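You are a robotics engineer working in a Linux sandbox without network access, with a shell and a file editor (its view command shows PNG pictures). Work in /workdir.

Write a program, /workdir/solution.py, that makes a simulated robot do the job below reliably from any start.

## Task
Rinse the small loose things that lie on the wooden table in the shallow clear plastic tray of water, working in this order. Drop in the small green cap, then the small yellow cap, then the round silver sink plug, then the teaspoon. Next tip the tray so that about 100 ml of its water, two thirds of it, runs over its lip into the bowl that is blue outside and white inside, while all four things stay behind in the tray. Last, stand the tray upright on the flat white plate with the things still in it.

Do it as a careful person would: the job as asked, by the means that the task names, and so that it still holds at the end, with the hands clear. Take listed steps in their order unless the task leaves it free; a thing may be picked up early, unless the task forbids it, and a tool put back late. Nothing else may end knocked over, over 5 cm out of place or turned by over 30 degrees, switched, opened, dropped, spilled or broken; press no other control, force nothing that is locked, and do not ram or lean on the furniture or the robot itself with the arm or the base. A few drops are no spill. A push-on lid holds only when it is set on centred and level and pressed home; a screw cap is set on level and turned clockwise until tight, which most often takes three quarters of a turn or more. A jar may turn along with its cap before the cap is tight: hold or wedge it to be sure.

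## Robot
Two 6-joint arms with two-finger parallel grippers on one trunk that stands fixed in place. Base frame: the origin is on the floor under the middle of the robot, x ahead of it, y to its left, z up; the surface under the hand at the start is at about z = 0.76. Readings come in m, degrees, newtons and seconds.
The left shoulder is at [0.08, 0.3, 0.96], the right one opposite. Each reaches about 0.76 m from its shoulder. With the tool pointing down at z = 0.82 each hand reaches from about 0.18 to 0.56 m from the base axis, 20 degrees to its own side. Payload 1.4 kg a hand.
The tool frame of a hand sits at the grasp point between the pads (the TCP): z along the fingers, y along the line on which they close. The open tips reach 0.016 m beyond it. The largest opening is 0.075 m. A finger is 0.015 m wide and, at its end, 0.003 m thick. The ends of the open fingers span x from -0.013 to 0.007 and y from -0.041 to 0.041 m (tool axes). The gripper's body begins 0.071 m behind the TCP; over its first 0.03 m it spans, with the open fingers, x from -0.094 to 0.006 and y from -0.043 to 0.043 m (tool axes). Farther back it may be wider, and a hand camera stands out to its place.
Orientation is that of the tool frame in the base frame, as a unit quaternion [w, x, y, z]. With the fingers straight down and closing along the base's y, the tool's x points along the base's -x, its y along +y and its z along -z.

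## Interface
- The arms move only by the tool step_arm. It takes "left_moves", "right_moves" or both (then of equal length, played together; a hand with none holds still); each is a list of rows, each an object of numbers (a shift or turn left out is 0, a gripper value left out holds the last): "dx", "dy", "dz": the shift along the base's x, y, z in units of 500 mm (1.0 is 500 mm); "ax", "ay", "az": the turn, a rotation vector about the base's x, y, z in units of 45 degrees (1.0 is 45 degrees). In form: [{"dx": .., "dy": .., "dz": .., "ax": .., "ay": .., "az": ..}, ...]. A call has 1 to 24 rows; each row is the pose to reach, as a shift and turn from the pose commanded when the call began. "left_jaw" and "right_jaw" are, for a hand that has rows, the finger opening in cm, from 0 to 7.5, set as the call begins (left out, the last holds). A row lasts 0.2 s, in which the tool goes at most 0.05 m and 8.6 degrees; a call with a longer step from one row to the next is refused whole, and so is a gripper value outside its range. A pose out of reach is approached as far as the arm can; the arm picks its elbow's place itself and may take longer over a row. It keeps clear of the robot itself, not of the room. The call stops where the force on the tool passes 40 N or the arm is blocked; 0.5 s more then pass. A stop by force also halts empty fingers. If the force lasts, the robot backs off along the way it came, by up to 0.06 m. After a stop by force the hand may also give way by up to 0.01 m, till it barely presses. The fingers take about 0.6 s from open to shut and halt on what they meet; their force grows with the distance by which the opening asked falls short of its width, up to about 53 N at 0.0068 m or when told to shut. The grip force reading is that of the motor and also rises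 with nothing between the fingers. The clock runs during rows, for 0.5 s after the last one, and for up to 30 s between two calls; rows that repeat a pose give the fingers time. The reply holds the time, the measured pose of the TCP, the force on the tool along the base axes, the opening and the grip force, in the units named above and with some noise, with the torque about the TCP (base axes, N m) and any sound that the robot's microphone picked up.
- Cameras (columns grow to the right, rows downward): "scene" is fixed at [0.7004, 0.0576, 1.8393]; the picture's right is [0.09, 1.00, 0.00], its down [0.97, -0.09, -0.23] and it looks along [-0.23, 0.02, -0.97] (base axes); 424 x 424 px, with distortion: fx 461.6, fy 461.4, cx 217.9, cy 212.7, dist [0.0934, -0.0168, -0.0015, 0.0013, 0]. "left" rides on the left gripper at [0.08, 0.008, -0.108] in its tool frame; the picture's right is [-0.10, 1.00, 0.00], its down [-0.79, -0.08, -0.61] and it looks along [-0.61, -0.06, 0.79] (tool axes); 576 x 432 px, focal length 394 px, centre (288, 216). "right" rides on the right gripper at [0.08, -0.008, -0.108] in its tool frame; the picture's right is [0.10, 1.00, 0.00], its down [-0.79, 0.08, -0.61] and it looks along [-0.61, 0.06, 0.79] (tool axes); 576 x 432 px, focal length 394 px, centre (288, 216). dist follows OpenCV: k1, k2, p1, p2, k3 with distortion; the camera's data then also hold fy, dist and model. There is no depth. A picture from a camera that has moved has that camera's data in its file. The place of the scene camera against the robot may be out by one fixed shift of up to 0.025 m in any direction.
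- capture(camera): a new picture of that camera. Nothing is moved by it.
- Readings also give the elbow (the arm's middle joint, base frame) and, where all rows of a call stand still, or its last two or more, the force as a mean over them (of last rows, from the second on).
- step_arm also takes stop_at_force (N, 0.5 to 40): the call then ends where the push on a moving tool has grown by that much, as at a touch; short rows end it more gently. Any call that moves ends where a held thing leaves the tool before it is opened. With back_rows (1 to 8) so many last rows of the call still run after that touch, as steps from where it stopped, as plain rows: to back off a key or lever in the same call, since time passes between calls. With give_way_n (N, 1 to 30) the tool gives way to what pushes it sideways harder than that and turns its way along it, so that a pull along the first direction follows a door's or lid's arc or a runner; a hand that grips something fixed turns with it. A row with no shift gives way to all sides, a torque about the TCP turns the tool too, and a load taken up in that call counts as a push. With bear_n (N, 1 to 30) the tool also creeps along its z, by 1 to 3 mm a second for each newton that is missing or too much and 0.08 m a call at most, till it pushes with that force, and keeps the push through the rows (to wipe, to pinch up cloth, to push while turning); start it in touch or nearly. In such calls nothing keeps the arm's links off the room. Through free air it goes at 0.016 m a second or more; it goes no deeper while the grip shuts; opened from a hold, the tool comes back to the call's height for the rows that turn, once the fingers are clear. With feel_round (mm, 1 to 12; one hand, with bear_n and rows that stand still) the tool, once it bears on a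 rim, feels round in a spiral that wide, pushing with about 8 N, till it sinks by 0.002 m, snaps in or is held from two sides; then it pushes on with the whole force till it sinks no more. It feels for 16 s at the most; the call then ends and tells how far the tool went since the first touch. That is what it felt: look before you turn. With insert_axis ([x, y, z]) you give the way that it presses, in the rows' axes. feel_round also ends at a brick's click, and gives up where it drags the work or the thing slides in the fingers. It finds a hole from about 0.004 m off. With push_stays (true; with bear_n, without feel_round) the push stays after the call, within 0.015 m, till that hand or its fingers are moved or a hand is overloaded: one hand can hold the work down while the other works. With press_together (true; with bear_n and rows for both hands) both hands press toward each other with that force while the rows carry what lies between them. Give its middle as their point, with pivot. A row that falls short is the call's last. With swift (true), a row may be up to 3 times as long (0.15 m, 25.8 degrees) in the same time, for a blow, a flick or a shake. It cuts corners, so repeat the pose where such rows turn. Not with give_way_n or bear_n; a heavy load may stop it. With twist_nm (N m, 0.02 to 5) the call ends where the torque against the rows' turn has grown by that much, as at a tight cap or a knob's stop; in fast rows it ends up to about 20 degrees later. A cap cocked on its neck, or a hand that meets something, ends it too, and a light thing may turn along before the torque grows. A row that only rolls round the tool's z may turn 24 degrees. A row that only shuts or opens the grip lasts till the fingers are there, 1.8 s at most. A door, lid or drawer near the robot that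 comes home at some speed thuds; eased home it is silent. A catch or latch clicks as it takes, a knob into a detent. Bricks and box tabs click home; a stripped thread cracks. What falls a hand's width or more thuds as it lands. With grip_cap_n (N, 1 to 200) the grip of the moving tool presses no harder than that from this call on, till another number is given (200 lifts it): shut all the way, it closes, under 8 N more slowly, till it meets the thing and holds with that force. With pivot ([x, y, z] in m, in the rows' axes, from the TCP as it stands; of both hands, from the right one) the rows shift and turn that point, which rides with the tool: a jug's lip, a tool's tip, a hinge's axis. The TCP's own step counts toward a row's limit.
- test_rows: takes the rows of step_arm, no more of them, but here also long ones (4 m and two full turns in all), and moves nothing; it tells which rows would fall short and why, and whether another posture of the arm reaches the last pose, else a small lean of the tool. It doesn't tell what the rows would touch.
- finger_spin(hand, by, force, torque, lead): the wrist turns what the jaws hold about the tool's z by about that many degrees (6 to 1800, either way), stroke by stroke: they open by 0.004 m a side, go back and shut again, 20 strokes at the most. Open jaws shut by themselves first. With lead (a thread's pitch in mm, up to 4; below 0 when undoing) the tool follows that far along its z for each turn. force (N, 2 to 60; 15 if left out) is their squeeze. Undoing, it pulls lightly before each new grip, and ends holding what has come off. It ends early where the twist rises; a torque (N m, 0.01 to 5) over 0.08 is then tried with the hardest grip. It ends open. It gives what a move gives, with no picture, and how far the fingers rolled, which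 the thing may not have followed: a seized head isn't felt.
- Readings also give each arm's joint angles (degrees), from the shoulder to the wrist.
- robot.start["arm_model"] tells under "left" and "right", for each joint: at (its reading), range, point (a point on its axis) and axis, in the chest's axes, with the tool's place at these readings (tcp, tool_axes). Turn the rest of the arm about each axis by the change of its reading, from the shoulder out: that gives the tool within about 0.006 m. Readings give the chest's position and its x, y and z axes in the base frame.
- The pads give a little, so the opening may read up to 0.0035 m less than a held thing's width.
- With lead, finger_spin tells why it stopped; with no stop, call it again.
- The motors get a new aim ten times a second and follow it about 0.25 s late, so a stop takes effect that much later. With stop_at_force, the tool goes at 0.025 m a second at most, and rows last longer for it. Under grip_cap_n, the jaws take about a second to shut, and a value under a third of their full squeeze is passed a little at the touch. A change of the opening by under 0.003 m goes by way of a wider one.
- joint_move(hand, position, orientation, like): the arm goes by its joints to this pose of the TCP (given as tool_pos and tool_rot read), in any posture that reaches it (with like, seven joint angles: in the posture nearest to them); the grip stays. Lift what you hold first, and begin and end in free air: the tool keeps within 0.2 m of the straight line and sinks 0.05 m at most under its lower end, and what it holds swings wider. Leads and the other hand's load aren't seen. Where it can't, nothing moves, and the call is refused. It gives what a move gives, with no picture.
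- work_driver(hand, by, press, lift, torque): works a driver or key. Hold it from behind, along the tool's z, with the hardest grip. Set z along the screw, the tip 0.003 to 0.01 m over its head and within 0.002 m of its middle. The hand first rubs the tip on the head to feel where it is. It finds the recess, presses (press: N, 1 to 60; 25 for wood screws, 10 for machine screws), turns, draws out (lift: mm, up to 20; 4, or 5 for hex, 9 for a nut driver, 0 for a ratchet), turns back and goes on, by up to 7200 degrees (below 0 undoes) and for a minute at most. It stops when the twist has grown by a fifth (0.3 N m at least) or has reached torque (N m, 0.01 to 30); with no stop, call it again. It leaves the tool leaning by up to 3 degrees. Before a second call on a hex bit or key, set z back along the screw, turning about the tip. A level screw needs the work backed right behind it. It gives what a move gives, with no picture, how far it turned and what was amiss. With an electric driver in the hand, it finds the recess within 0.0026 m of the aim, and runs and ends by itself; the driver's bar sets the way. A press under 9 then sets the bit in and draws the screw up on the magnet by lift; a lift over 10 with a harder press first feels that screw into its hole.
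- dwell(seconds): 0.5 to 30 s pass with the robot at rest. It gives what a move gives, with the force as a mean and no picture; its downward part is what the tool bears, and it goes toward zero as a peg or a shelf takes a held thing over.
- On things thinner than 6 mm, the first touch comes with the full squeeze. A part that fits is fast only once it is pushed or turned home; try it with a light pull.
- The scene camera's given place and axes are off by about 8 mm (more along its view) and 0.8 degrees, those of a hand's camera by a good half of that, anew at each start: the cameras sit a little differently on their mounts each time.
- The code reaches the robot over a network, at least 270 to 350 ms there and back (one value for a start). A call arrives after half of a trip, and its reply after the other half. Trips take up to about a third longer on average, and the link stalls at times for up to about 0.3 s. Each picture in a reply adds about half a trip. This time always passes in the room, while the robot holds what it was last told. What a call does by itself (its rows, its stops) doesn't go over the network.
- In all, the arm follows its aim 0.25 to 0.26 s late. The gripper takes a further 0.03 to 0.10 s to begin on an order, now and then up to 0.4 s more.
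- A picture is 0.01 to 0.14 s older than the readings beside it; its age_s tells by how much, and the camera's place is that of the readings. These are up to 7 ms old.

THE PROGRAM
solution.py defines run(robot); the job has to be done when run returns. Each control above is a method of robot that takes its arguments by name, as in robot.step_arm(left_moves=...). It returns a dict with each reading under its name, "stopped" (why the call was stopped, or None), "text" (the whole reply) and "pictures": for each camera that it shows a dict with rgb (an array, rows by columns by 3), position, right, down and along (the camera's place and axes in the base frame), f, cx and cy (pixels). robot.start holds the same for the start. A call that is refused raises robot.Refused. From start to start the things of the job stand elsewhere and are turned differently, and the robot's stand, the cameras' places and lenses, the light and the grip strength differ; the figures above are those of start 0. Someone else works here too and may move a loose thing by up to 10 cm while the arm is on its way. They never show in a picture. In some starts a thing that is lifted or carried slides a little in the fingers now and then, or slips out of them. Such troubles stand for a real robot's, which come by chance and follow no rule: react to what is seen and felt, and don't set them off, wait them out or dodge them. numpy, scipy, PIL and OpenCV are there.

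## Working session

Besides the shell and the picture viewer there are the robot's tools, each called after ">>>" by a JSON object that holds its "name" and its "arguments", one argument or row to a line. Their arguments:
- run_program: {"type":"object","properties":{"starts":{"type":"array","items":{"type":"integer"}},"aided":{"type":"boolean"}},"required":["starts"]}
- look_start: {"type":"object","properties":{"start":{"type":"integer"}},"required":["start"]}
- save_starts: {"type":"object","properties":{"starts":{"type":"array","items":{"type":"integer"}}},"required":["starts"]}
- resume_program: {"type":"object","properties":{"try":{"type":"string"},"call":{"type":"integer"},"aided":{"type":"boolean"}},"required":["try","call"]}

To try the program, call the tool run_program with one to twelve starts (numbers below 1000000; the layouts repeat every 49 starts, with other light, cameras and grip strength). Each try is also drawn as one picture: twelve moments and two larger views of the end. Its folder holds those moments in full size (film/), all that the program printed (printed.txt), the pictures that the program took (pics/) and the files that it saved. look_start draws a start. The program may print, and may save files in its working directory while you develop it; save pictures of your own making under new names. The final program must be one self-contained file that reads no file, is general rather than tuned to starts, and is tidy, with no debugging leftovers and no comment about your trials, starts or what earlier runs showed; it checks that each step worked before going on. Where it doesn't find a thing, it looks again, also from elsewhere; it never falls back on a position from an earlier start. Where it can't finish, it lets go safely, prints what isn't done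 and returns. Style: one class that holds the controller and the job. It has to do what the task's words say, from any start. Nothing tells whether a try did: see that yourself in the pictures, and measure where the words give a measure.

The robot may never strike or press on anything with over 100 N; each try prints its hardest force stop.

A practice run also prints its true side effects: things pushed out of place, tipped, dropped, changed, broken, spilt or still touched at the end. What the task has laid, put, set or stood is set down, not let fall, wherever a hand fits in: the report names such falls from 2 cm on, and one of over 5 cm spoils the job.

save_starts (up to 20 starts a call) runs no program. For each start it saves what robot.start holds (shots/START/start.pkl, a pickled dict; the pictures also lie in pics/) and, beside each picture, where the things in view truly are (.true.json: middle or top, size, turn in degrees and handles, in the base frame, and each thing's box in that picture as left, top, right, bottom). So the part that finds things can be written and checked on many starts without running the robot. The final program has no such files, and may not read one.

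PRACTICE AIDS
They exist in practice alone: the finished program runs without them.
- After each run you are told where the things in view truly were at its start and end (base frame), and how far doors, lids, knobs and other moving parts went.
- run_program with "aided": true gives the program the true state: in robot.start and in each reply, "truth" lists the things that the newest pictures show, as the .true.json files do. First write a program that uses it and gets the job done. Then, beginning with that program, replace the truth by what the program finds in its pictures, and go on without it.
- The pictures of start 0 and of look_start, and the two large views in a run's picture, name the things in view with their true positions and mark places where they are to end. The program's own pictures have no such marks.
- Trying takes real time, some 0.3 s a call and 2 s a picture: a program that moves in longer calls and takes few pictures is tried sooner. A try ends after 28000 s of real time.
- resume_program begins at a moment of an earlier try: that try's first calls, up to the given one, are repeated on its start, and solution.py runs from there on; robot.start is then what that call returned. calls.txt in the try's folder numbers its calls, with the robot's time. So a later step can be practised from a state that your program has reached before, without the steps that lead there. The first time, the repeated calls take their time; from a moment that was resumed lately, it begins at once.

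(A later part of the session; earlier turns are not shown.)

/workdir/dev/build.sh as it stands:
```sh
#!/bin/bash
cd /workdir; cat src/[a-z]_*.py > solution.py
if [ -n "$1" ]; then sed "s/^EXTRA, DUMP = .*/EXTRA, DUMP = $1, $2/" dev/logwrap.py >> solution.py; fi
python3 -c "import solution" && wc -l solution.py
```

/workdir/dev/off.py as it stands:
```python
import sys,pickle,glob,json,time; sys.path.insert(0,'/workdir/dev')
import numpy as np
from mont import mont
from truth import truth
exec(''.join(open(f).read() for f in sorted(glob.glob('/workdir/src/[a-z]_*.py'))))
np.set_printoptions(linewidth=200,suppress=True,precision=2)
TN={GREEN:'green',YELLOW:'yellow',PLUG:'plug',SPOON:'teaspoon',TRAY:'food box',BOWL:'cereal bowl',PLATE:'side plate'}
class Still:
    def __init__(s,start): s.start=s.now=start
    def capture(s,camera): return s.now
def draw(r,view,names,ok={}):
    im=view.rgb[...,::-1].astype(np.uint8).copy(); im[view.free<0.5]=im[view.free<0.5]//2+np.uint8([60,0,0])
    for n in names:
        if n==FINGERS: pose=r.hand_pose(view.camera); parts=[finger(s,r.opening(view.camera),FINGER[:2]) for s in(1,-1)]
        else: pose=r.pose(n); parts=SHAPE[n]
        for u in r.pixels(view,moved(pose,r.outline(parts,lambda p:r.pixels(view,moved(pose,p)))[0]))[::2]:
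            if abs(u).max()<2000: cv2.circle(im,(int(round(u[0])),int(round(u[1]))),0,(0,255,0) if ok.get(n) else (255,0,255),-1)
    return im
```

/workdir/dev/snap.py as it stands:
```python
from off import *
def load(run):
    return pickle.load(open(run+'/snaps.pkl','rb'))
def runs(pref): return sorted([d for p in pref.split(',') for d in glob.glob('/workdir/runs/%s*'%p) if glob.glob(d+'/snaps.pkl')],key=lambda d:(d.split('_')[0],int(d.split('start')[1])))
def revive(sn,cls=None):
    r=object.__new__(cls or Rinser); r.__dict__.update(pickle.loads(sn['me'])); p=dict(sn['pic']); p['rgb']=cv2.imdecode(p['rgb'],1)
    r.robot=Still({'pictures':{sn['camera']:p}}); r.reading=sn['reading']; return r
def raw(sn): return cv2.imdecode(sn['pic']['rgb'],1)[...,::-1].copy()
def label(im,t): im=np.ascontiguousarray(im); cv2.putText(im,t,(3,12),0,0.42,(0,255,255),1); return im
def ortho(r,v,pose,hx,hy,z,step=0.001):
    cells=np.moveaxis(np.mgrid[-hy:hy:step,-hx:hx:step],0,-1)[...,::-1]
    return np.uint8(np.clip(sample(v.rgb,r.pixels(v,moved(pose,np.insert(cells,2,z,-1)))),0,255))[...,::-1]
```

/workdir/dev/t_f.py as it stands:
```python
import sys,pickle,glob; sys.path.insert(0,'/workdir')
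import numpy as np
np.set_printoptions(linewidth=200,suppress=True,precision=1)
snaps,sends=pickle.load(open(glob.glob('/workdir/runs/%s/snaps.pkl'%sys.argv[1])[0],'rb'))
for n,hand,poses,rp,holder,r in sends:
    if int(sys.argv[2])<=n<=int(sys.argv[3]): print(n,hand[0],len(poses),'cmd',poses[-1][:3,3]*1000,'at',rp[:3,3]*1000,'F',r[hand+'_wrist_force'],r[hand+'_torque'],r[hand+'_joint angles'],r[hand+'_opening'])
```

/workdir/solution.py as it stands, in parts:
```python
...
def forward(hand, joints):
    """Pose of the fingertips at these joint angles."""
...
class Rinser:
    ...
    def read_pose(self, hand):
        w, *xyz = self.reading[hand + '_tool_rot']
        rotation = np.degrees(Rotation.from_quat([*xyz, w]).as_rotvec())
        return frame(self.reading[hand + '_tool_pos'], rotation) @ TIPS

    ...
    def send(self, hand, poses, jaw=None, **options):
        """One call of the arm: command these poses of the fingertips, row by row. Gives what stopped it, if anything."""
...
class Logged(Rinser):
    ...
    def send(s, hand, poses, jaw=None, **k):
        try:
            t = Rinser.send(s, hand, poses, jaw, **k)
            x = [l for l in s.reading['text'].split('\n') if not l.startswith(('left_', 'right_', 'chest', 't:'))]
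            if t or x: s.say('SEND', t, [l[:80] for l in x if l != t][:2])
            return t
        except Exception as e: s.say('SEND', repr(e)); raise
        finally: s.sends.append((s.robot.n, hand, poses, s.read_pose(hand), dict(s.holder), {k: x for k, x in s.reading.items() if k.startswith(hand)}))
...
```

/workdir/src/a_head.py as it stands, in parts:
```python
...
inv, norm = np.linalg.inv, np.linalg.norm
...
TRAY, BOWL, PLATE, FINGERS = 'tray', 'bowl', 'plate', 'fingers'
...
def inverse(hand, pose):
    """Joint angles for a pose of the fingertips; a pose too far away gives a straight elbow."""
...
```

```bash
cd /workdir/dev && python3 t_f.py 014_start26 1 21 | cut -c1-190; cat > t_f2.py <<'E'
from snap import *
for run in runs('013,014'):
    snaps,sends=load(run)
    rows=[(n,r[hand+'_joint angles'][3],norm(r[hand+'_wrist_force']),(rp-poses[-1])[2,3]*1000,bool(holder.get(TRAY))) for n,hand,poses,rp,holder,r in sends]
    a=np.array(rows,float); e=a[a[:,4]==0]
    lo=e[e[:,1]<42]
    print(run.split('/')[-1],'min elbow %.0f'%a[:,1].min(),'maxF %.0f'%a[:,2].max(),'dz rms %.1f'%e[:,3].std(),'| elbow<42:',' '.join('%d:e%.0f F%.0f z%.0f'%tuple(x[:4]) for x in a[a[:,1]<42][:9]))
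E
python3 t_f2.py
```

```text
1 l 7 cmd [270. 330. 980.] at [271.9 330.3 977.9] F [2.2, -0.9, 1.7] [0.04, -0.06, 0.06] [-7.2, -12.2, 0.0, 112.2, 70.2, 89.4, -6.8] 0.0751
2 r 7 cmd [ 270. -330.  980.] at [ 273.  -328.7  980. ] F [5.6, -2.1, 2.5] [0.02, -0.01, 0.08] [-7.0, -12.1, 0.0, 111.6, 70.5, 88.9, -7.0] 0.0751
4 l 11 cmd [456.9 114.9 934.7] at [457.9 116.6 938.8] F [-5.1, 2.4, -1.6] [-0.01, 0.02, 0.02] [24.7, 32.8, 0.0, 68.2, 63.5, 89.9, 0.2] 0.0751
6 l 9 cmd [491.9 239.7 934.3] at [492.3 239.  930.4] F [4.7, -2.0, 1.4] [0.06, 0.04, 0.06] [11.8, 31.2, 0.0, 73.0, 63.8, 87.3, -53.8] 0.0751
8 l 7 cmd [492.5  67.6 915.6] at [490.5  71.1 918.8] F [-5.8, 2.7, -1.1] [0.04, 0.0, -0.02] [26.8, 36.9, 0.0, 67.5, 52.7, 84.0, -10.4] 0.0751
10 l 14 cmd [417.3  30.5 934.4] at [418.2  32.5 930.6] F [5.0, -2.1, 1.0] [0.04, 0.0, -0.04] [31.3, 28.8, 0.0, 77.7, 57.2, 88.7, 56.5] 0.0751
12 l 12 cmd [270.9 324.  981.6] at [274.6 324.2 980.6] F [2.6, 0.2, 1.9] [0.03, -0.02, 0.03] [-6.5, -11.0, 0.0, 110.7, 71.2, 88.7, -4.7] 0.0751
13 r 11 cmd [ 456.9 -114.9  934.7] at [ 456.6 -117.1  936.9] F [-5.2, -3.3, -2.1] [0.02, -0.04, -0.06] [24.6, 32.4, 0.0, 69.2, 62.8, 89.9, 0.4] 0.0751
15 r 10 cmd [ 508.3 -224.3  954.2] at [ 507.6 -222.   948.4] F [1.3, 1.3, -0.3] [0.01, -0.02, -0.04] [15.4, 30.6, 0.0, 71.1, 61.5, 92.2, -52.3] 0.0751
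17 r 8 cmd [515.1 -54.6 940.6] at [515.2 -57.4 945.4] F [-1.6, -0.2, 0.8] [-0.04, 0.01, 0.0] [27.8, 39.7, 0.0, 58.0, 54.9, 86.1, -11.9] 0.0751
19 r 14 cmd [445.5 -13.7 953.5] at [447.4 -15.3 948. ] F [4.5, 2.6, 1.6] [-0.05, -0.03, 0.01] [31.2, 35.9, 0.0, 63.0, 62.7, 88.0, 53.2] 0.0751
21 r 14 cmd [ 282.6 -338.2  987.1] at [ 285.4 -337.4  988.4] F [3.5, 1.5, 2.3] [0.01, -0.02, -0.03] [-9.0, -16.9, 0.0, 113.8, 65.1, 88.2, -9.0] 0.0751
013_start0 min elbow 22 maxF 15 dz rms 7.3 | elbow<42: 32:e27 F8 z-4 33:e34 F15 z-1 36:e35 F4 z7 37:e36 F7 z6 38:e40 F13 z3 39:e39 F5 z2 40:e22 F9 z-15 41:e22 F4 z-9 88:e32 F8 z4
013_start3 min elbow 26 maxF 11 dz rms 6.5 | elbow<42: 125:e28 F5 z-20 126:e31 F8 z-12 128:e36 F2 z-6 129:e40 F7 z1 130:e40 F1 z1 131:e40 F0 z1 132:e40 F0 z1 133:e40 F1 z1 134:e28 F3 z-5
013_start8 min elbow 23 maxF 14 dz rms 8.3 | elbow<42: 23:e39 F9 z6 30:e41 F5 z-10 31:e38 F2 z-11 37:e40 F10 z5 59:e34 F7 z6 60:e37 F3 z8 63:e40 F1 z5 64:e41 F4 z-3 67:e34 F2 z-6
013_start9 min elbow 15 maxF 14 dz rms 6.5 | elbow<42: 23:e40 F9 z5 30:e42 F10 z-13 31:e38 F3 z-12 89:e25 F9 z2 90:e28 F2 z8 93:e39 F9 z8 94:e38 F9 z9 95:e36 F3 z9 96:e36 F8 z8
013_start14 min elbow 24 maxF 15 dz rms 6.0 | elbow<42: 23:e29 F7 z6 28:e30 F10 z-8 29:e24 F4 z5 51:e33 F7 z-1 52:e39 F11 z-6 55:e30 F4 z2 58:e32 F4 z6 59:e39 F4 z1 62:e40 F4 z1
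013_start24 min elbow 23 maxF 11 dz rms 8.0 | elbow<42: 23:e24 F7 z-0 24:e35 F1 z3 26:e42 F2 z10 27:e42 F5 z8 28:e41 F6 z8 29:e31 F4 z-12 30:e28 F2 z-17 43:e25 F2 z6 44:e36 F4 z5
014_start2 min elbow 25 maxF 14 dz rms 7.9 | elbow<42: 23:e36 F3 z12 28:e34 F4 z-16 29:e26 F8 z-9 42:e34 F4 z10 48:e33 F6 z-10 49:e25 F1 z-3 51:e42 F7 z4 57:e40 F2 z-7 58:e37 F2 z-7
014_start10 min elbow 18 maxF 18 dz rms 8.1 | elbow<42: 23:e25 F3 z14 26:e42 F5 z6 28:e24 F10 z-12 29:e20 F3 z-16 30:e37 F9 z5 31:e40 F8 z5 36:e40 F4 z-13 37:e33 F3 z-10 48:e26 F4 z10
014_start18 min elbow 19 maxF 16 dz rms 7.5 | elbow<42: 23:e41 F2 z6 28:e41 F3 z-14 29:e34 F6 z-9 42:e38 F8 z5 49:e37 F2 z-9 50:e30 F4 z1 143:e23 F5 z-23 144:e19 F3 z-18 146:e35 F9 z-25
014_start19 min elbow 42 maxF 17 dz rms 6.9 | elbow<42: 
014_start26 min elbow 31 maxF 16 dz rms 22.6 | elbow<42: 23:e31 F14 z16 24:e41 F10 z-13 26:e38 F15 z8 27:e35 F15 z8 28:e34 F5 z5 29:e35 F4 z7 30:e34 F6 z-77 31:e34 F15 z-7 32:e34 F4 z-67
014_start31 min elbow 24 maxF 11 dz rms 7.5 | elbow<42: 122:e25 F9 z-17 123:e35 F10 z-18 125:e39 F5 z-15 126:e42 F7 z1 127:e42 F1 z1 128:e42 F1 z1 129:e42 F1 z1 130:e42 F0 z1 131:e32 F10 z-15
014_start38 min elbow 24 maxF 16 dz rms 7.7 | elbow<42: 38:e38 F2 z-9 42:e38 F15 z5 48:e36 F16 z-12 49:e27 F2 z-1 88:e32 F9 z5 89:e34 F3 z6 91:e37 F2 z9 92:e36 F1 z6 93:e38 F2 z9
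014_start39 min elbow 20 maxF 17 dz rms 7.0 | elbow<42: 140:e20 F10 z-36 141:e39 F17 z-6 143:e39 F1 z-4 144:e41 F4 z4 145:e40 F2 z7 146:e41 F1 z6 147:e41 F2 z6 148:e41 F3 z6 149:e30 F13 z-6
014_start50 min elbow 25 maxF 13 dz rms 7.3 | elbow<42: 30:e37 F6 z6 31:e41 F6 z2 34:e40 F6 z7 35:e41 F6 z3 38:e36 F12 z-4 50:e25 F4 z7 51:e32 F3 z0 54:e35 F4 z-4 55:e34 F6 z0
014_start53 min elbow 34 maxF 13 dz rms 8.1 | elbow<42: 30:e38 F8 z-10 50:e42 F7 z5 57:e37 F3 z-14 81:e35 F13 z4 88:e39 F2 z-10 89:e34 F1 z-8 123:e39 F3 z-13 133:e38 F3 z-15
014_start54 min elbow 20 maxF 13 dz rms 7.6 | elbow<42: 81:e25 F13 z6 88:e29 F2 z9 89:e29 F1 z-0 90:e29 F4 z-0 94:e36 F11 z5 101:e41 F1 z-11 102:e34 F6 z-4 110:e20 F5 z8 113:e30 F10 z5
014_start56 min elbow 32 maxF 10 dz rms 7.4 | elbow<42: 49:e33 F1 z5 50:e38 F1 z-6 52:e40 F3 z-6 55:e35 F3 z-8 118:e32 F2 z-11 128:e38 F3 z-6
```

```bash
cd /workdir/dev && cat > t_f3.py <<'E'
from snap import *
np.set_printoptions(linewidth=200,suppress=True,precision=1)
snaps,sends=load(runs(sys.argv[1])[0])
for n,hand,poses,rp,holder,r in sends:
    if n in eval(sys.argv[2]):
        q=inverse(hand,poses); print(n,'cmd',*[x[1:4] for x in q[-8:]],'-> at',inverse(hand,rp)[1:4],r[hand+'_wrist_force'])
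print([k for k in snaps[-1]['reading']]); print(snaps[-1]['reading']['text'])
E
python3 t_f3.py 014_start26 '[23,24,26,27,28,29,30,31,32,34,36,38,40]'
```

```text
23 cmd [29.6 84.3 35. ] [37.3 75.1 35.9] [44.8 64.8 38.2] [52.  54.1 41.7] [59.3 41.8 47. ] [64.3 33.3 50.6] [65.9 30.5 51.8] [65.9 30.5 51.8] -> at [64.  31.6 50.5] [-13.2, -4.2, -0.5]
24 cmd [66.1 31.6 50.8] [66.5 34.5 48. ] [67.1 38.  44.6] [67.5 40.9 41.8] [67.7 42.  40.8] [67.7 42.  40.8] -> at [69.3 41.1 42. ] [9.8, 3.1, -2.0]
26 cmd [68.7 40.6 40. ] [70.6 38.  38.6] [71.6 36.6 37.9] [71.6 36.6 37.9] -> at [70.1 38.1 37.2] [-14.6, -5.2, 0.1]
27 cmd [72.3 36.  38.3] [73.8 34.9 39.3] [74.6 34.3 39.7] [74.6 34.3 39.7] -> at [73.7 34.6 39.8] [-14.3, -5.7, 1.7]
28 cmd [74.  35.4 39. ] [74.  35.4 39. ] -> at [74.5 33.6 39.8] [3.7, 1.0, 3.0]
29 cmd [74.  35.4 39. ] [74.  35.4 39. ] [74.  35.4 39. ] [74.  35.4 39. ] [74.  35.4 39. ] -> at [73.7 34.8 39.5] [-3.4, -1.9, 1.7]
30 cmd [73.7 35.  39.8] [73.  33.6 41.9] [72.4 30.6 45.4] [72.2 26.6 49.7] [71.4 24.  53. ] [70.  24.  54.4] [69.5 24.  54.9] [69.5 24.  54.9] -> at [72.3 34.5 46.4] [5.7, 0.9, -0.8]
31 cmd [72.3 34.5 46.4] [72.3 34.5 46.4] [72.3 34.5 46.4] [72.3 34.5 46.4] [72.3 34.5 46.4] -> at [73.2 34.1 45.9] [14.7, 4.5, -1.1]
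32 cmd [72.1 33.9 47.2] [71.5 32.3 49.4] [71.2 28.7 53.2] [70.7 25.3 57.1] [69.3 24.  59.8] [68.  24.  61.1] [67.5 24.  61.6] [67.5 24.  61.6] -> at [69.7 34.1 51.4] [4.0, 1.9, -0.7]
34 cmd [69.6 33.3 52.4] [69.3 30.9 55.1] [69.9 25.6 59.8] [68.6 24.1 62.5] [67.2 24.  64. ] [66.6 24.  64.6] [66.6 24.  64.6] -> at [67.9 33.6 56.2] [9.2, 3.1, -0.7]
36 cmd [67.9 31.8 58. ] [68.5 26.4 62.9] [67.6 24.  66.2] [66.7 24.  67.1] [66.7 24.  67.1] -> at [66.5 34.  63. ] [-11.6, -3.5, -3.7]
38 cmd [66.7 31.3 65.6] [68.  24.  71.5] [66.8 24.  72.7] [66.8 24.  72.7] -> at [67.9 34.3 64.4] [-4.5, -0.9, -3.5]
40 cmd [68.  32.5 66.2] [69.  26.7 71. ] [68.4 24.  74.2] [67.7 24.  75. ] [67.7 24.  75. ] -> at [67.6 33.6 64. ] [6.9, 2.0, -2.0]
['stopped', 'text', 't', 'left_tool_pos', 'left_tool_rot', 'left_wrist_force', 'left_torque', 'left_opening', 'left_grasp_force', 'left_joint angles', 'left_elbow', 'right_tool_pos', 'right_tool_rot', 'right_wrist_force', 'right_torque', 'right_opening', 'right_grasp_force', 'right_joint angles', 'right_elbow', "right joints allow a turn about the tool's z of", 'chest position', 'chest axes', 'stops so far', 'stopped in row 4 (right hand)', 'truth']
t: 98.9
left_tool_pos: [0.274, 0.3242, 0.9921]
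left_tool_rot: [0.079, -0.015, 0.997, -0.003]
left_wrist_force: [1.2, -0.3, 0.4]
left_torque: [-0.02, -0.03, -0.01]
left_opening: 0.0751
left_grasp_force: 0.1
left_joint angles: [-6.5, -11.1, 0.0, 110.9, 71.2, 88.7, -4.8]
left_elbow: [0.0293, 0.296, 1.2188]
right_tool_pos: [0.5599, -0.0772, 0.8528]
right_tool_rot: [0.178, -0.537, 0.803, 0.188]
right_wrist_force: [-10.6, -3.1, -5.3]
right_torque: [-0.02, -0.1, -0.03]
right_opening: 0.0263
right_grasp_force: 19.1
right_joint angles: [19.3, 65.3, 0.0, 34.0, 65.0, 64.1, -44.7]
right_elbow: [0.3051, -0.2138, 1.0701]
right joints allow a turn about the tool's z of: [10.0, -70.0]
chest position: [-0.0001, -0.0001, 0.9598]
chest axes: [[1.0, 0.0, 0.0], [0.0, 1.0, 0.0], [0.0, 0.0, 1.0]]
stops so far: 12, the hardest at 40 N
stopped in row 4 (right hand): the force on the tool passed its limit at 40 N (the readings are from after the stop); the commanded pose is now the measured one
```

```bash
cd /workdir && cat src/[a-z]_*.py > solution.py && cat >> solution.py <<'E'

def run(robot):
    np.set_printoptions(linewidth=200, suppress=True, precision=1)
    s = object.__new__(Rinser); s.robot = robot; s.reading = robot.start; hand = 'right'
    q0 = inverse(hand, s.read_pose(hand)); q0[1:4] = 74, 35.4, 39
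    s.command = {hand: forward(hand, q0)}
    out = open('out.txt', 'w')
    def go(tag, qs):
        t = s.send(hand, forward(hand, np.array([np.r_[q0[0], q, q0[4:]] for q in qs])))
        print(tag, '%.1f' % s.reading['t'], np.array(qs[-1]), inverse(hand, s.read_pose(hand))[1:4], s.reading['right_wrist_force'], t and t[:20], file=out)
    def cur(): return inverse(hand, s.command[hand])[1:4]
    for i in range(4): go('static', [cur()])
    go('lift', np.linspace(cur(), [62, 35.4, 50], 10)[1:])
    for i in range(3): go('static', [cur()])
    for e in (33, 31, 29, 27, 25, 23, 21): go('step', np.linspace(cur(), [62, e, 50], 3)[1:])
    for n in (20, 10, 5):
        go('flex%d' % n, np.linspace(cur(), [56, 45, 50], n + 1)[1:])
        go('static', [cur()])
        go('ext%d' % n, np.linspace(cur(), [66, 24, 60], n + 1)[1:])
        go('static', [cur()])
    out.close()
E
ls runs/014_start26
```

```text
calls.txt
film
film.png
out.txt
pics
printed.txt
snaps.pkl
solution.py
```

>>> {"name": "resume_program", "arguments": {
  "try": "014_start26",
  "call": 29
}}

```text
start 26: the program ran to its end; ended at 105 s after 27 calls; force stops 9, the hardest at 40 N; side effects: milk/cap is still touched; picture: runs/015_start26/film.png
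truly, at the start (base frame, m): lid middle [0.62, -0.06, 0.765], turned -180.0 degrees; food box top [0.614, 0.033, 0.764], turned -176.0 degrees; lid middle [0.52, -0.06, 0.766], turned -180.0 degrees; plug middle [0.523, -0.155, 0.773], turned -62.0 degrees; teaspoon middle [0.616, -0.249, 0.767], turned -99.0 degrees; food box middle [0.614, 0.033, 0.79], turned -176.0 degrees; cereal bowl middle [0.499, 0.226, 0.794], turned 79.0 degrees; side plate middle [0.73, 0.28, 0.77], turned -180.0 degrees; rice cake pack middle [0.75, -0.15, 0.784], turned -175.0 degrees; carrot middle [0.77, -0.42, 0.778], turned -80.0 degrees; ginger root middle [0.76, 0.1, 0.774], turned -110.0 degrees; film tail middle [0.74, -0.038, 0.771], turned to -0.0 degrees (shut 0.0, open -110.0)
truly, at the end (base frame, m): lid middle [0.584, -0.064, 0.861], turned -170.0 degrees; food box top [0.614, 0.033, 0.764], turned -176.0 degrees; lid middle [0.52, -0.06, 0.766], turned -180.0 degrees; plug middle [0.523, -0.155, 0.773], turned -62.0 degrees; teaspoon middle [0.616, -0.249, 0.767], turned -99.0 degrees; food box middle [0.614, 0.033, 0.79], turned -176.0 degrees; cereal bowl middle [0.499, 0.226, 0.794], turned 79.0 degrees; side plate middle [0.73, 0.28, 0.77], turned -180.0 degrees; film tail middle [0.74, -0.038, 0.771], turned to -0.0 degrees (shut 0.0, open -110.0); rice cake pack middle [0.75, -0.15, 0.784], turned -175.0 degrees; ginger root middle [0.76, 0.1, 0.774], turned -110.0 degrees; tomato middle [0.934, 0.039, 0.785], turned 17.0 degrees; onion middle [0.948, -0.211, 0.799], turned -110.0 degrees; tomato middle [0.922, 0.116, 0.786], turned -34.0 degrees; onion middle [0.911, -0.314, 0.799], turned -70.0 degrees; carrot middle [0.77, -0.42, 0.778], turned -80.0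 degrees
truly, parts that move: film tail turns from 0 (shut) to -110 (open) degrees: -0 at the start, -0 to -0 on the way, -0 at the end
```

```bash
cd /workdir && cat $(ls -d runs/015*)/out.txt
```

```text
static 62.5 [74.  35.4 39. ] [73.7 34.7 39.5] [-2.7, -1.2, 0.8] None
static 63.5 [74.  35.4 39. ] [74.  34.1 39.9] [-2.9, -1.4, 1.3] None
static 64.5 [74.  35.4 39. ] [74.  34.2 39.9] [-3.4, -1.3, 0.2] None
static 65.5 [74.  35.4 39. ] [74.1 34.  40.1] [-3.7, -1.0, 1.4] None
lift 68.1 [62.  35.4 50. ] [62.5 35.7 49.9] [2.2, 0.4, 0.7] None
static 69.1 [62.  35.4 50. ] [62.5 35.7 49.9] [7.2, 1.5, 0.5] None
static 70.1 [62.  35.4 50. ] [62.5 35.7 49.9] [6.6, 2.9, 0.9] None
static 71.1 [62.  35.4 50. ] [62.5 35.7 49.9] [6.9, 2.5, 0.8] None
step 72.3 [62. 33. 50.] [61.1 32.3 49.6] [-12.6, -4.4, 0.0] None
step 73.8 [62. 31. 50.] [63.2 33.4 51.5] [14.5, 4.0, 1.0] stopped in row 2 (ri
step 75.4 [62. 29. 50.] [61.6 32.8 49.4] [9.3, 3.2, 0.1] stopped in row 2 (ri
step 76.8 [62. 27. 50.] [61.2 32.9 49.4] [4.5, 2.3, -1.3] stopped in row 2 (ri
step 78.2 [62. 25. 50.] [59.8 32.5 48.1] [12.8, 3.6, 1.6] stopped in row 2 (ri
step 79.4 [62. 23. 50.] [60.  32.2 48.6] [13.0, 4.6, 3.5] stopped in row 2 (ri
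step 80.7 [62. 21. 50.] [59.4 31.8 48.1] [5.1, 1.4, 0.9] stopped in row 2 (ri
flex20 85.5 [56. 45. 50.] [56.1 44.9 50. ] [9.9, 2.5, 1.7] None
static 86.5 [56. 45. 50.] [56.1 44.9 49.9] [8.3, 3.0, 1.0] None
ext20 90.4 [66. 24. 60.] [63.5 32.6 57.4] [9.2, 3.4, 0.4] stopped in row 16 (r
static 91.4 [63.5 32.6 57.4] [63.5 32.2 57.3] [13.4, 4.8, 1.2] None
flex10 94.2 [56. 45. 50.] [56.1 43.2 50.5] [12.0, 3.0, 1.3] None
static 95.2 [56. 45. 50.] [55.8 43.8 50.4] [7.7, 3.2, 1.1] None
ext10 98.1 [66. 24. 60.] [64.5 33.4 58.8] [-3.5, -0.3, -6.8] stopped in row 10 (r
static 99.1 [64.5 33.4 58.8] [63.3 33.5 57.5] [-9.6, -2.6, -5.4] None
flex5 100.9 [56. 45. 50.] [55.2 41.7 49.5] [14.0, 4.7, 1.5] None
static 101.9 [56. 45. 50.] [54.9 41.9 48.5] [11.3, 4.1, 2.1] None
ext5 104.1 [66. 24. 60.] [61.4 30.8 55.4] [-9.3, -3.6, -3.3] stopped in row 5 (ri
static 105.1 [61.4 30.8 55.4] [62.2 33.6 55.5] [-19.9, -5.7, -8.3] None
```

```bash
cd /workdir && python3 - <<'E'
s=open('solution.py').read()
i=s.index("    for i in range(4): go('static'")
s=s[:i]+'''    go('lift', np.linspace(cur(), [56, 45, 50], 10)[1:])
    for e in (45, 42, 40, 38, 36, 34, 32):
        for n, a in ((3, [-6, 15, -8]), (5, [-18, 40, -15]), (4, [8, 10, -18])):
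            end = np.array([68 - e / 2, e, 70 - e / 2])
            go('flex%d' % n, np.linspace(cur(), end + a, n + 3)[1:])
            go('  ext%d' % n, np.linspace(cur(), end, n + 1)[1:])
    out.close()
'''
open('solution.py','w').write(s)
E
```

```text
(no output)
```

>>> {"name": "resume_program", "arguments": {
  "try": "014_start26",
  "call": 29
}}

```text
start 26: the program ran to its end; ended at 142 s after 43 calls; force stops 0; side effects: milk/cap is still touched; picture: runs/016_start26/film.png
truly, at the start (base frame, m): lid middle [0.62, -0.06, 0.765], turned -180.0 degrees; food box top [0.614, 0.033, 0.764], turned -176.0 degrees; lid middle [0.52, -0.06, 0.766], turned -180.0 degrees; plug middle [0.523, -0.155, 0.773], turned -62.0 degrees; teaspoon middle [0.616, -0.249, 0.767], turned -99.0 degrees; food box middle [0.614, 0.033, 0.79], turned -176.0 degrees; cereal bowl middle [0.499, 0.226, 0.794], turned 79.0 degrees; side plate middle [0.73, 0.28, 0.77], turned -180.0 degrees; rice cake pack middle [0.75, -0.15, 0.784], turned -175.0 degrees; carrot middle [0.77, -0.42, 0.778], turned -80.0 degrees; ginger root middle [0.76, 0.1, 0.774], turned -110.0 degrees; film tail middle [0.74, -0.038, 0.771], turned to -0.0 degrees (shut 0.0, open -110.0)
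truly, at the end (base frame, m): lid middle [0.607, -0.057, 0.96], turned -171.0 degrees; food box top [0.614, 0.033, 0.764], turned -176.0 degrees; lid middle [0.52, -0.06, 0.766], turned -180.0 degrees; plug middle [0.523, -0.155, 0.773], turned -62.0 degrees; teaspoon middle [0.616, -0.249, 0.767], turned -99.0 degrees; food box middle [0.614, 0.033, 0.79], turned -176.0 degrees; cereal bowl middle [0.499, 0.226, 0.794], turned 79.0 degrees; side plate middle [0.73, 0.28, 0.77], turned -180.0 degrees; rice cake pack middle [0.75, -0.15, 0.784], turned -175.0 degrees; ginger root middle [0.76, 0.1, 0.774], turned -110.0 degrees; tomato middle [0.934, 0.039, 0.785], turned 17.0 degrees; tomato middle [0.922, 0.116, 0.786], turned -34.0 degrees; onion middle [0.948, -0.211, 0.799], turned -110.0 degrees; onion middle [0.911, -0.314, 0.799], turned -70.0 degrees; white plastic bag middle [0.954, -0.272, 0.784]; tomato middle [0.916, 0.194, 0.785], turned -79.0 degrees
truly, parts that move: film tail turns from 0 (shut) to -110 (open) degrees: -0 at the start, -0 to -0 on the way, -0 at the end
```

```bash
cd /workdir && cat $(ls -d runs/016*)/out.txt
```

```text
lift 64.1 [56. 45. 50.] [56.9 43.8 49.6] [9.6, 3.1, 1.4] None
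flex3 65.9 [39.5 60.  39.5] [40.6 58.7 40.5] [10.4, 3.7, 3.3] None
  ext3 67.3 [45.5 45.  47.5] [45.  46.1 47.3] [-13.4, -4.8, -6.2] None
flex5 69.5 [27.5 85.  32.5] [28.2 84.2 32.9] [4.2, 1.6, 1.8] None
  ext5 71.4 [45.5 45.  47.5] [44.8 46.  47. ] [-11.8, -3.6, -5.4] None
flex4 73.4 [53.5 55.  29.5] [52.3 55.3 30. ] [-6.5, -2.6, 1.4] None
  ext4 75.0 [45.5 45.  47.5] [45.6 46.4 46.7] [7.2, 1.5, 0.4] None
flex3 76.9 [41. 57. 41.] [41.8 56.9 41.3] [12.9, 3.7, 2.3] None
  ext3 78.3 [47. 42. 49.] [46.6 42.8 49.1] [-12.2, -3.5, -5.5] None
flex5 80.5 [29. 82. 34.] [29.6 81.3 34.2] [7.6, 1.8, 2.8] None
  ext5 82.6 [47. 42. 49.] [46.5 44.3 48.5] [-8.5, -3.7, -5.8] None
flex4 84.6 [55. 52. 31.] [54.4 51.5 31.5] [4.1, 0.1, 1.3] None
  ext4 86.2 [47. 42. 49.] [47.4 43.3 48.1] [1.1, 0.4, -1.7] None
flex3 88.0 [42. 55. 42.] [43.3 54.1 43. ] [8.3, 2.8, 2.4] None
  ext3 89.6 [48. 40. 50.] [47.1 41.9 49. ] [-13.0, -4.3, -4.6] None
flex5 91.9 [30. 80. 35.] [31.  78.7 35.7] [7.8, 2.5, 0.9] None
  ext5 93.7 [48. 40. 50.] [46.9 41.  48.8] [-11.6, -3.1, -4.5] None
flex4 95.7 [56. 50. 32.] [55.2 49.5 32.7] [2.2, 0.4, 2.8] None
  ext4 97.3 [48. 40. 50.] [48.9 39.8 50.3] [-10.8, -3.4, -4.8] None
flex3 99.1 [43. 53. 43.] [43.7 52.9 43.2] [12.8, 3.9, 2.7] None
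  ext3 100.5 [49. 38. 51.] [47.3 40.  49.4] [-15.2, -4.1, -4.4] None
flex5 102.7 [31. 78. 36.] [31.8 77.4 36.1] [8.7, 2.7, 1.0] None
  ext5 104.5 [49. 38. 51.] [47.6 39.6 49.7] [-12.3, -4.5, -5.9] None
flex4 106.5 [57. 48. 33.] [56.3 47.6 33.9] [5.3, 1.6, 2.3] None
  ext4 108.1 [49. 38. 51.] [49.9 37.7 51. ] [-5.8, -1.7, -2.6] None
flex3 110.0 [44. 51. 44.] [44.6 51.  44.3] [12.6, 4.1, 2.3] None
  ext3 111.5 [50. 36. 52.] [48.7 37.7 50.9] [-12.9, -4.3, -4.8] None
flex5 113.7 [32. 76. 37.] [32.7 75.5 37.4] [10.2, 3.4, 1.6] None
  ext5 115.5 [50. 36. 52.] [48.3 38.2 50.3] [-12.6, -3.9, -5.4] None
flex4 117.5 [58. 46. 34.] [57.4 45.3 34.8] [3.0, 1.2, 2.6] None
  ext4 119.1 [50. 36. 52.] [50.9 36.9 51.1] [3.4, 1.9, -1.2] None
flex3 120.9 [45. 49. 45.] [45.9 48.  45.7] [11.5, 2.8, 3.9] None
  ext3 122.4 [51. 34. 53.] [49.9 34.2 52.1] [-13.6, -3.2, -3.8] None
flex5 124.6 [33. 74. 38.] [33.5 73.3 38.4] [8.8, 2.4, 3.9] None
  ext5 126.4 [51. 34. 53.] [48.7 37.  50.5] [-13.6, -4.6, -5.1] None
flex4 128.6 [59. 44. 35.] [58.  44.4 35. ] [7.6, 1.6, 2.8] None
  ext4 130.2 [51. 34. 53.] [51.  35.9 51.8] [7.2, 2.3, 0.8] None
flex3 132.1 [46. 47. 46.] [45.9 47.  45.9] [-11.0, -2.5, -4.1] None
  ext3 133.4 [52. 32. 54.] [50.6 33.3 53. ] [-13.9, -3.5, -5.6] None
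flex5 135.7 [34. 72. 39.] [34.6 71.2 39.8] [6.9, 2.6, 0.9] None
  ext5 137.7 [52. 32. 54.] [51.4 31.4 53.5] [6.2, 2.1, 0.9] None
flex4 139.8 [60. 42. 36.] [58.9 43.2 35.7] [-9.4, -3.6, -0.6] None
  ext4 141.4 [52. 32. 54.] [51.9 34.7 52.4] [6.0, 2.7, 0.8] None
```

```bash
cd /workdir && dev/build.sh False False && cd dev && cat > t_f4.py <<'E'
from snap import *
np.set_printoptions(linewidth=200,suppress=True,precision=1)
bins=[14,20,24,28,32,36,42,50,60,75,100,150]
print(' '*12,bins)
for run in runs('013,014'):
    snaps,sends=load(run)
    a=np.array([(r[hand+'_joint angles'][3],norm(r[hand+'_wrist_force'])) for n,hand,poses,rp,holder,r in sends if TRAY not in holder and rp[2,3]>0.79])
    print('%-12s'%run.split('/')[-1],' '.join('%4.0f'%max(a[(a[:,0]>=lo)&(a[:,0]<hi),1],default=np.nan) for lo,hi in zip(bins,bins[1:])))
for st in (26,38):
    m=pickle.load(open('/workdir/shots/%d/start.pkl'%st,'rb'))['arm_model']['right']
    print([j['range'] for j in m['joints']])
snaps,sends=load(runs('013_start9')[0])
for n,hand,poses,rp,holder,r in sends:
    q=inverse(hand,poses)
    if q[:,2].min()<30: print(n,q[:,2][-8:],'->',r[hand+'_joint angles'][3],r[hand+'_wrist_force'])
E
python3 t_f4.py
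```

```text
1031 solution.py
             [14, 20, 24, 28, 32, 36, 42, 50, 60, 75, 100, 150]
013_start0    nan    9   12    8   15   13   10    8    8    5    7
013_start3    nan  nan   10    3    1   10   11    8    8    6    4
013_start8    nan  nan   14    1    8   10    8   13   10    6    4
013_start9      2  nan    9  nan    5   11   10    8    7    9    4
013_start14   nan    4  nan   10    7   15   10   12    9    6    6
013_start24   nan    2    7    4    9    8   11    8    8    4    6
014_start2    nan  nan    8   13    6   10    9    7   10    6    5
014_start10     4   10   13    3    3    9   14    8   12    6    4
014_start18   nan    8  nan    4    6    8   16    7    7    7    4
014_start19   nan  nan  nan  nan  nan  nan   17   15    7    5    6
014_start26   nan  nan  nan   14   16   15  nan    2    7    6    6
014_start31   nan  nan   11   10  nan    0    8    8    7    6    6
014_start38   nan  nan    2    8   16   15    9    8   10    4    4
014_start39   nan  nan   12   13  nan    3    9   10   12    8    5
014_start50   nan  nan   13    3   12    6    9    8    7    6    6
014_start53   nan  nan  nan  nan   13    8   10    3    7   11    5
014_start54   nan    5   13   10    6   11    9   10    7    6    4
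014_start56   nan  nan  nan  nan    3    3    9   10   10    5    4Traceback (most recent call last):
  File "/workdir/dev/t_f4.py", line 11, in <module>
    print([j['range'] for j in m['joints']])
                               ~^^^^^^^^^^
KeyError: 'joints'
```

```bash
cd /workdir/dev && python3 - <<'E'
from snap import *
np.set_printoptions(linewidth=200,suppress=True,precision=1)
for st in (26,38):
    m=pickle.load(open('/workdir/shots/%d/start.pkl'%st,'rb'))['arm_model']['right']
    print(m['range'])
for rr in ('013_start9','014_start38'):
  snaps,sends=load(runs(rr)[0])
  for n,hand,poses,rp,holder,r in sends:
    q=inverse(hand,poses)
    if q[:,2].min()<30: print(n,q[:,2][-8:],'->',r[hand+'_joint angles'],r[hand+'_wrist_force'])
E
ls ../runs/015_start26/film
```

```text
[[-148.0, 173.0], [-88.0, 118.0], [0.0, 0.0], [2.0, 175.0], [-88.0, 88.0], [2.0, 178.0], [-118.0, 118.0]]
[[-148.0, 173.0], [-88.0, 118.0], [0.0, 0.0], [2.0, 175.0], [-88.0, 88.0], [2.0, 178.0], [-118.0, 118.0]]
89 [83.9 73.6 61.6 47.3 34.8 26.7 24.  24. ] -> [23.1, 66.9, 0.0, 25.1, 74.5, 118.4, 91.8] [-7.6, -5.1, -0.7]
90 [24.6 26.1 27.9 29.4 29.9 29.9] -> [23.4, 71.8, 0.0, 27.8, 67.2, 119.0, 92.5] [-1.3, -0.3, 1.7]
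97 [36.  33.9 29.4 25.3 24.  24.  24.  24. ] -> [23.3, 73.6, 0.0, 15.1, 78.7, 119.0, 91.9] [1.6, 0.9, -0.2]
98 [48.9 46.1 42.8 39.7 36.9 35.1 34.5 34.5] -> [51.9, 67.3, 0.0, 33.9, 29.1, 102.6, 51.8] [1.5, 0.3, 1.5]
134 [53.6 48.4 42.5 35.8 29.4 25.4 24.  24. ] -> [-5.4, 64.0, 0.0, 25.3, 60.4, 71.4, -61.9] [-6.5, -0.9, -2.6]
135 [25.  27.6 31.2 34.7 37.3 38.3 38.3] -> [-5.7, 64.8, 0.0, 37.9, 50.9, 70.5, -62.8] [3.6, 1.2, -0.4]
154 [42.1 39.9 36.7 32.2 28.  25.  24.  24. ] -> [-5.7, 64.0, 0.0, 26.5, 61.4, 70.8, -62.4] [-8.1, -0.8, -4.4]
155 [69.2 67.1 65.1 63.1 61.6 60.7 60.4 60.4] -> [38.1, 43.7, 0.0, 61.1, 56.4, 114.3, 34.3] [-5.0, 4.4, -3.2]
49 [32.6 27.9 27.9] -> [38.1, 66.3, 0.0, 27.0, 59.6, 89.4, -2.0] [1.4, -2.0, 0.0]
96 [27.9 27.9] -> [53.2, 69.9, 0.0, 28.2, 43.9, 127.8, 65.1] [-3.3, -7.7, -0.9]
118 [66.5 59.1 51.1 42.9 33.8 26.7 24.  24. ] -> [-0.6, 65.4, 0.0, 24.2, 61.2, 107.0, 58.7] [2.4, -0.9, 1.9]
119 [25.5 29.5 34.3 38.2 39.6 39.6] -> [-0.9, 63.7, 0.0, 40.7, 48.5, 106.3, 58.8] [2.1, -0.2, -1.0]
00_0s.png
01_12s.png
02_27s.png
03_34s.png
04_51s.png
05_57s.png
06_68s.png
07_74s.png
08_86s.png
09_91s.png
10_104s.png
11_105s.png
```

View /workdir/runs/015_start26/film.png

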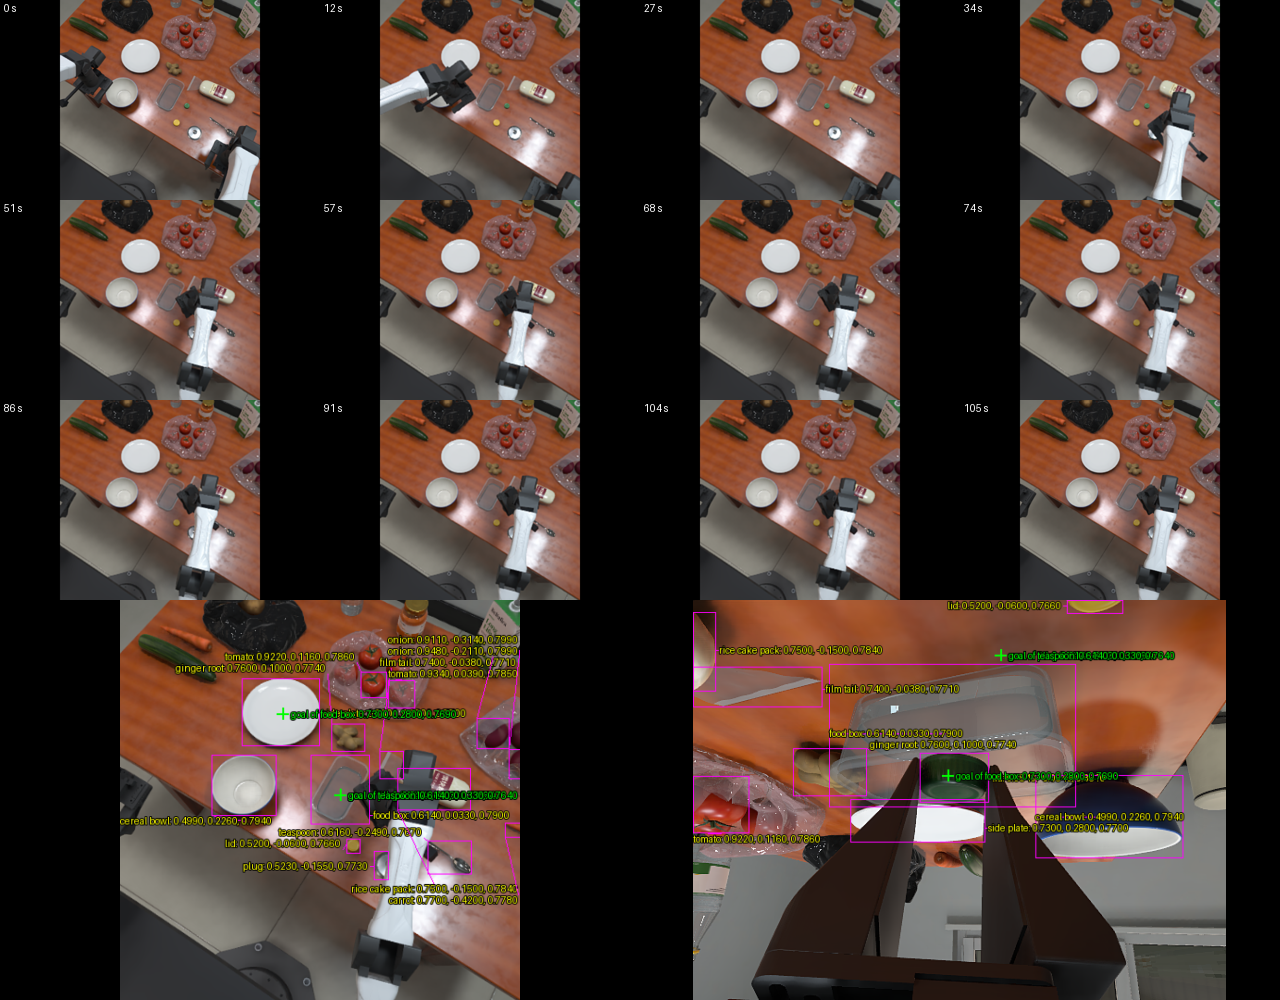

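```bash
cd /workdir && cp runs/016_start26/solution.py solution.py && python3 - <<'E'
s=open('solution.py').read()
i=s.index("    go('lift'")
s=s[:i]+'''    go('lift', np.linspace(cur(), [62, 35, 50], 10)[1:])
    for e in np.arange(34, 27, -0.7):
        go('step', [[62, e, 50]])
    go('up', np.linspace(cur(), [45, 36, 50], 10)[1:])
    go('ext', np.linspace(cur(), [52, 22, 57], 15)[1:])
    go('up', np.linspace(cur(), [50, 40, 50], 10)[1:])
    for k in range(8):
        q0[4:] += [3.3, 5.5]; q0[0] -= 1
        go('roll', np.linspace(cur(), [50, 40, 50], 3)[1:])
    go('ext', np.linspace(cur(), [59, 22, 57], 15)[1:])
    out.close()
'''
open('solution.py','w').write(s)
E
```

```text
(no output)
```

>>> {"name": "resume_program", "arguments": {
  "try": "014_start26",
  "call": 29
}}

```text
start 26: the program ran to its end; ended at 94 s after 23 calls; force stops 4, the hardest at 40 N; side effects: milk/cap is still touched; picture: runs/017_start26/film.png
truly, at the start (base frame, m): lid middle [0.62, -0.06, 0.765], turned -180.0 degrees; food box top [0.614, 0.033, 0.764], turned -176.0 degrees; lid middle [0.52, -0.06, 0.766], turned -180.0 degrees; plug middle [0.523, -0.155, 0.773], turned -62.0 degrees; teaspoon middle [0.616, -0.249, 0.767], turned -99.0 degrees; food box middle [0.614, 0.033, 0.79], turned -176.0 degrees; cereal bowl middle [0.499, 0.226, 0.794], turned 79.0 degrees; side plate middle [0.73, 0.28, 0.77], turned -180.0 degrees; rice cake pack middle [0.75, -0.15, 0.784], turned -175.0 degrees; carrot middle [0.77, -0.42, 0.778], turned -80.0 degrees; ginger root middle [0.76, 0.1, 0.774], turned -110.0 degrees; film tail middle [0.74, -0.038, 0.771], turned to -0.0 degrees (shut 0.0, open -110.0)
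truly, at the end (base frame, m): lid middle [0.622, -0.19, 0.902], turned 132.0 degrees; food box top [0.614, 0.033, 0.764], turned -176.0 degrees; lid middle [0.52, -0.06, 0.766], turned -180.0 degrees; plug middle [0.523, -0.155, 0.773], turned -62.0 degrees; teaspoon middle [0.616, -0.249, 0.767], turned -99.0 degrees; food box middle [0.614, 0.033, 0.79], turned -176.0 degrees; cereal bowl middle [0.499, 0.226, 0.794], turned 79.0 degrees; side plate middle [0.73, 0.28, 0.77], turned -180.0 degrees; rice cake pack middle [0.75, -0.15, 0.784], turned -175.0 degrees; film tail middle [0.74, -0.038, 0.771], turned to -0.0 degrees (shut 0.0, open -110.0); carrot middle [0.77, -0.42, 0.778], turned -80.0 degrees; onion middle [0.911, -0.314, 0.799], turned -70.0 degrees; ginger root middle [0.76, 0.1, 0.774], turned -110.0 degrees; onion middle [0.948, -0.211, 0.799], turned -110.0 degrees; white plastic bag middle [0.954, -0.272, 0.784]; onion middle [0.98, -0.281, 0.799], turned -20.0 degrees
truly, parts that move: film tail turns from 0 (shut) to -110 (open) degrees: -0 at the start, -0 to -0 on the way, -0 at the end
```

```bash
cd /workdir && cat $(ls -d runs/017*)/out.txt; dev/build.sh False False
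```

```text
lift 64.1 [62. 35. 50.] [62.7 34.4 50.9] [-7.6, -2.4, -3.3] None
step 65.2 [62. 34. 50.] [63.2 33.6 50.5] [13.7, 4.6, 0.8] None
step 66.2 [62.  33.3 50. ] [62.1 34.7 49.4] [-10.4, -3.8, -3.2] None
step 67.2 [62.  32.6 50. ] [61.6 33.4 49.6] [0.3, -0.4, 1.0] None
step 68.2 [62.  31.9 50. ] [61.4 33.8 49.3] [-10.6, -3.4, -2.1] None
step 69.2 [62.  31.2 50. ] [61.2 32.5 49.5] [-9.8, -2.9, -1.9] None
step 70.3 [62.  30.5 50. ] [61.6 31.7 49.3] [8.9, 1.6, 3.0] None
step 71.3 [62.  29.8 50. ] [60.7 33.3 49. ] [-3.0, -1.9, -1.8] None
step 72.3 [62.  29.1 50. ] [61.2 32.3 49.4] [-0.9, -0.7, -2.2] None
step 73.4 [62.  28.4 50. ] [61.5 33.6 50.5] [3.4, 1.3, -0.6] stopped in row 1 (ri
step 74.8 [62.  27.7 50. ] [62.  32.9 49.5] [4.8, 1.4, -0.5] stopped in row 1 (ri
up 77.4 [45. 36. 50.] [46.7 31.1 51.4] [-1.7, -0.1, -3.1] None
ext 78.9 [52. 22. 57.] [47.6 32.  52.2] [12.6, 4.1, 5.6] stopped in row 4 (ri
up 81.5 [50. 40. 50.] [49.1 40.5 49.6] [8.6, 3.4, 2.4] None
roll 82.7 [50. 40. 50.] [48.7 41.2 49.2] [-9.4, -1.6, -4.6] None
roll 83.9 [50. 40. 50.] [48.6 41.5 49.1] [-2.9, -1.2, -2.5] None
roll 85.1 [50. 40. 50.] [48.7 41.5 48.9] [8.3, 1.7, 2.2] None
roll 86.3 [50. 40. 50.] [48.6 41.  49.3] [5.3, 2.5, 2.4] None
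roll 87.7 [50. 40. 50.] [48.5 40.4 49.7] [-7.5, -1.5, -2.0] None
roll 88.9 [50. 40. 50.] [48.4 39.5 50. ] [-9.5, -1.9, -4.0] None
roll 90.1 [50. 40. 50.] [48.6 39.3 50.5] [-9.4, -1.2, -3.7] None
roll 91.3 [50. 40. 50.] [49.1 39.2 50.8] [-12.2, -1.0, -5.2] None
ext 93.9 [59. 22. 57.] [55.2 32.6 54.9] [3.8, 0.6, -1.3] stopped in row 9 (ri
1031 solution.py
```

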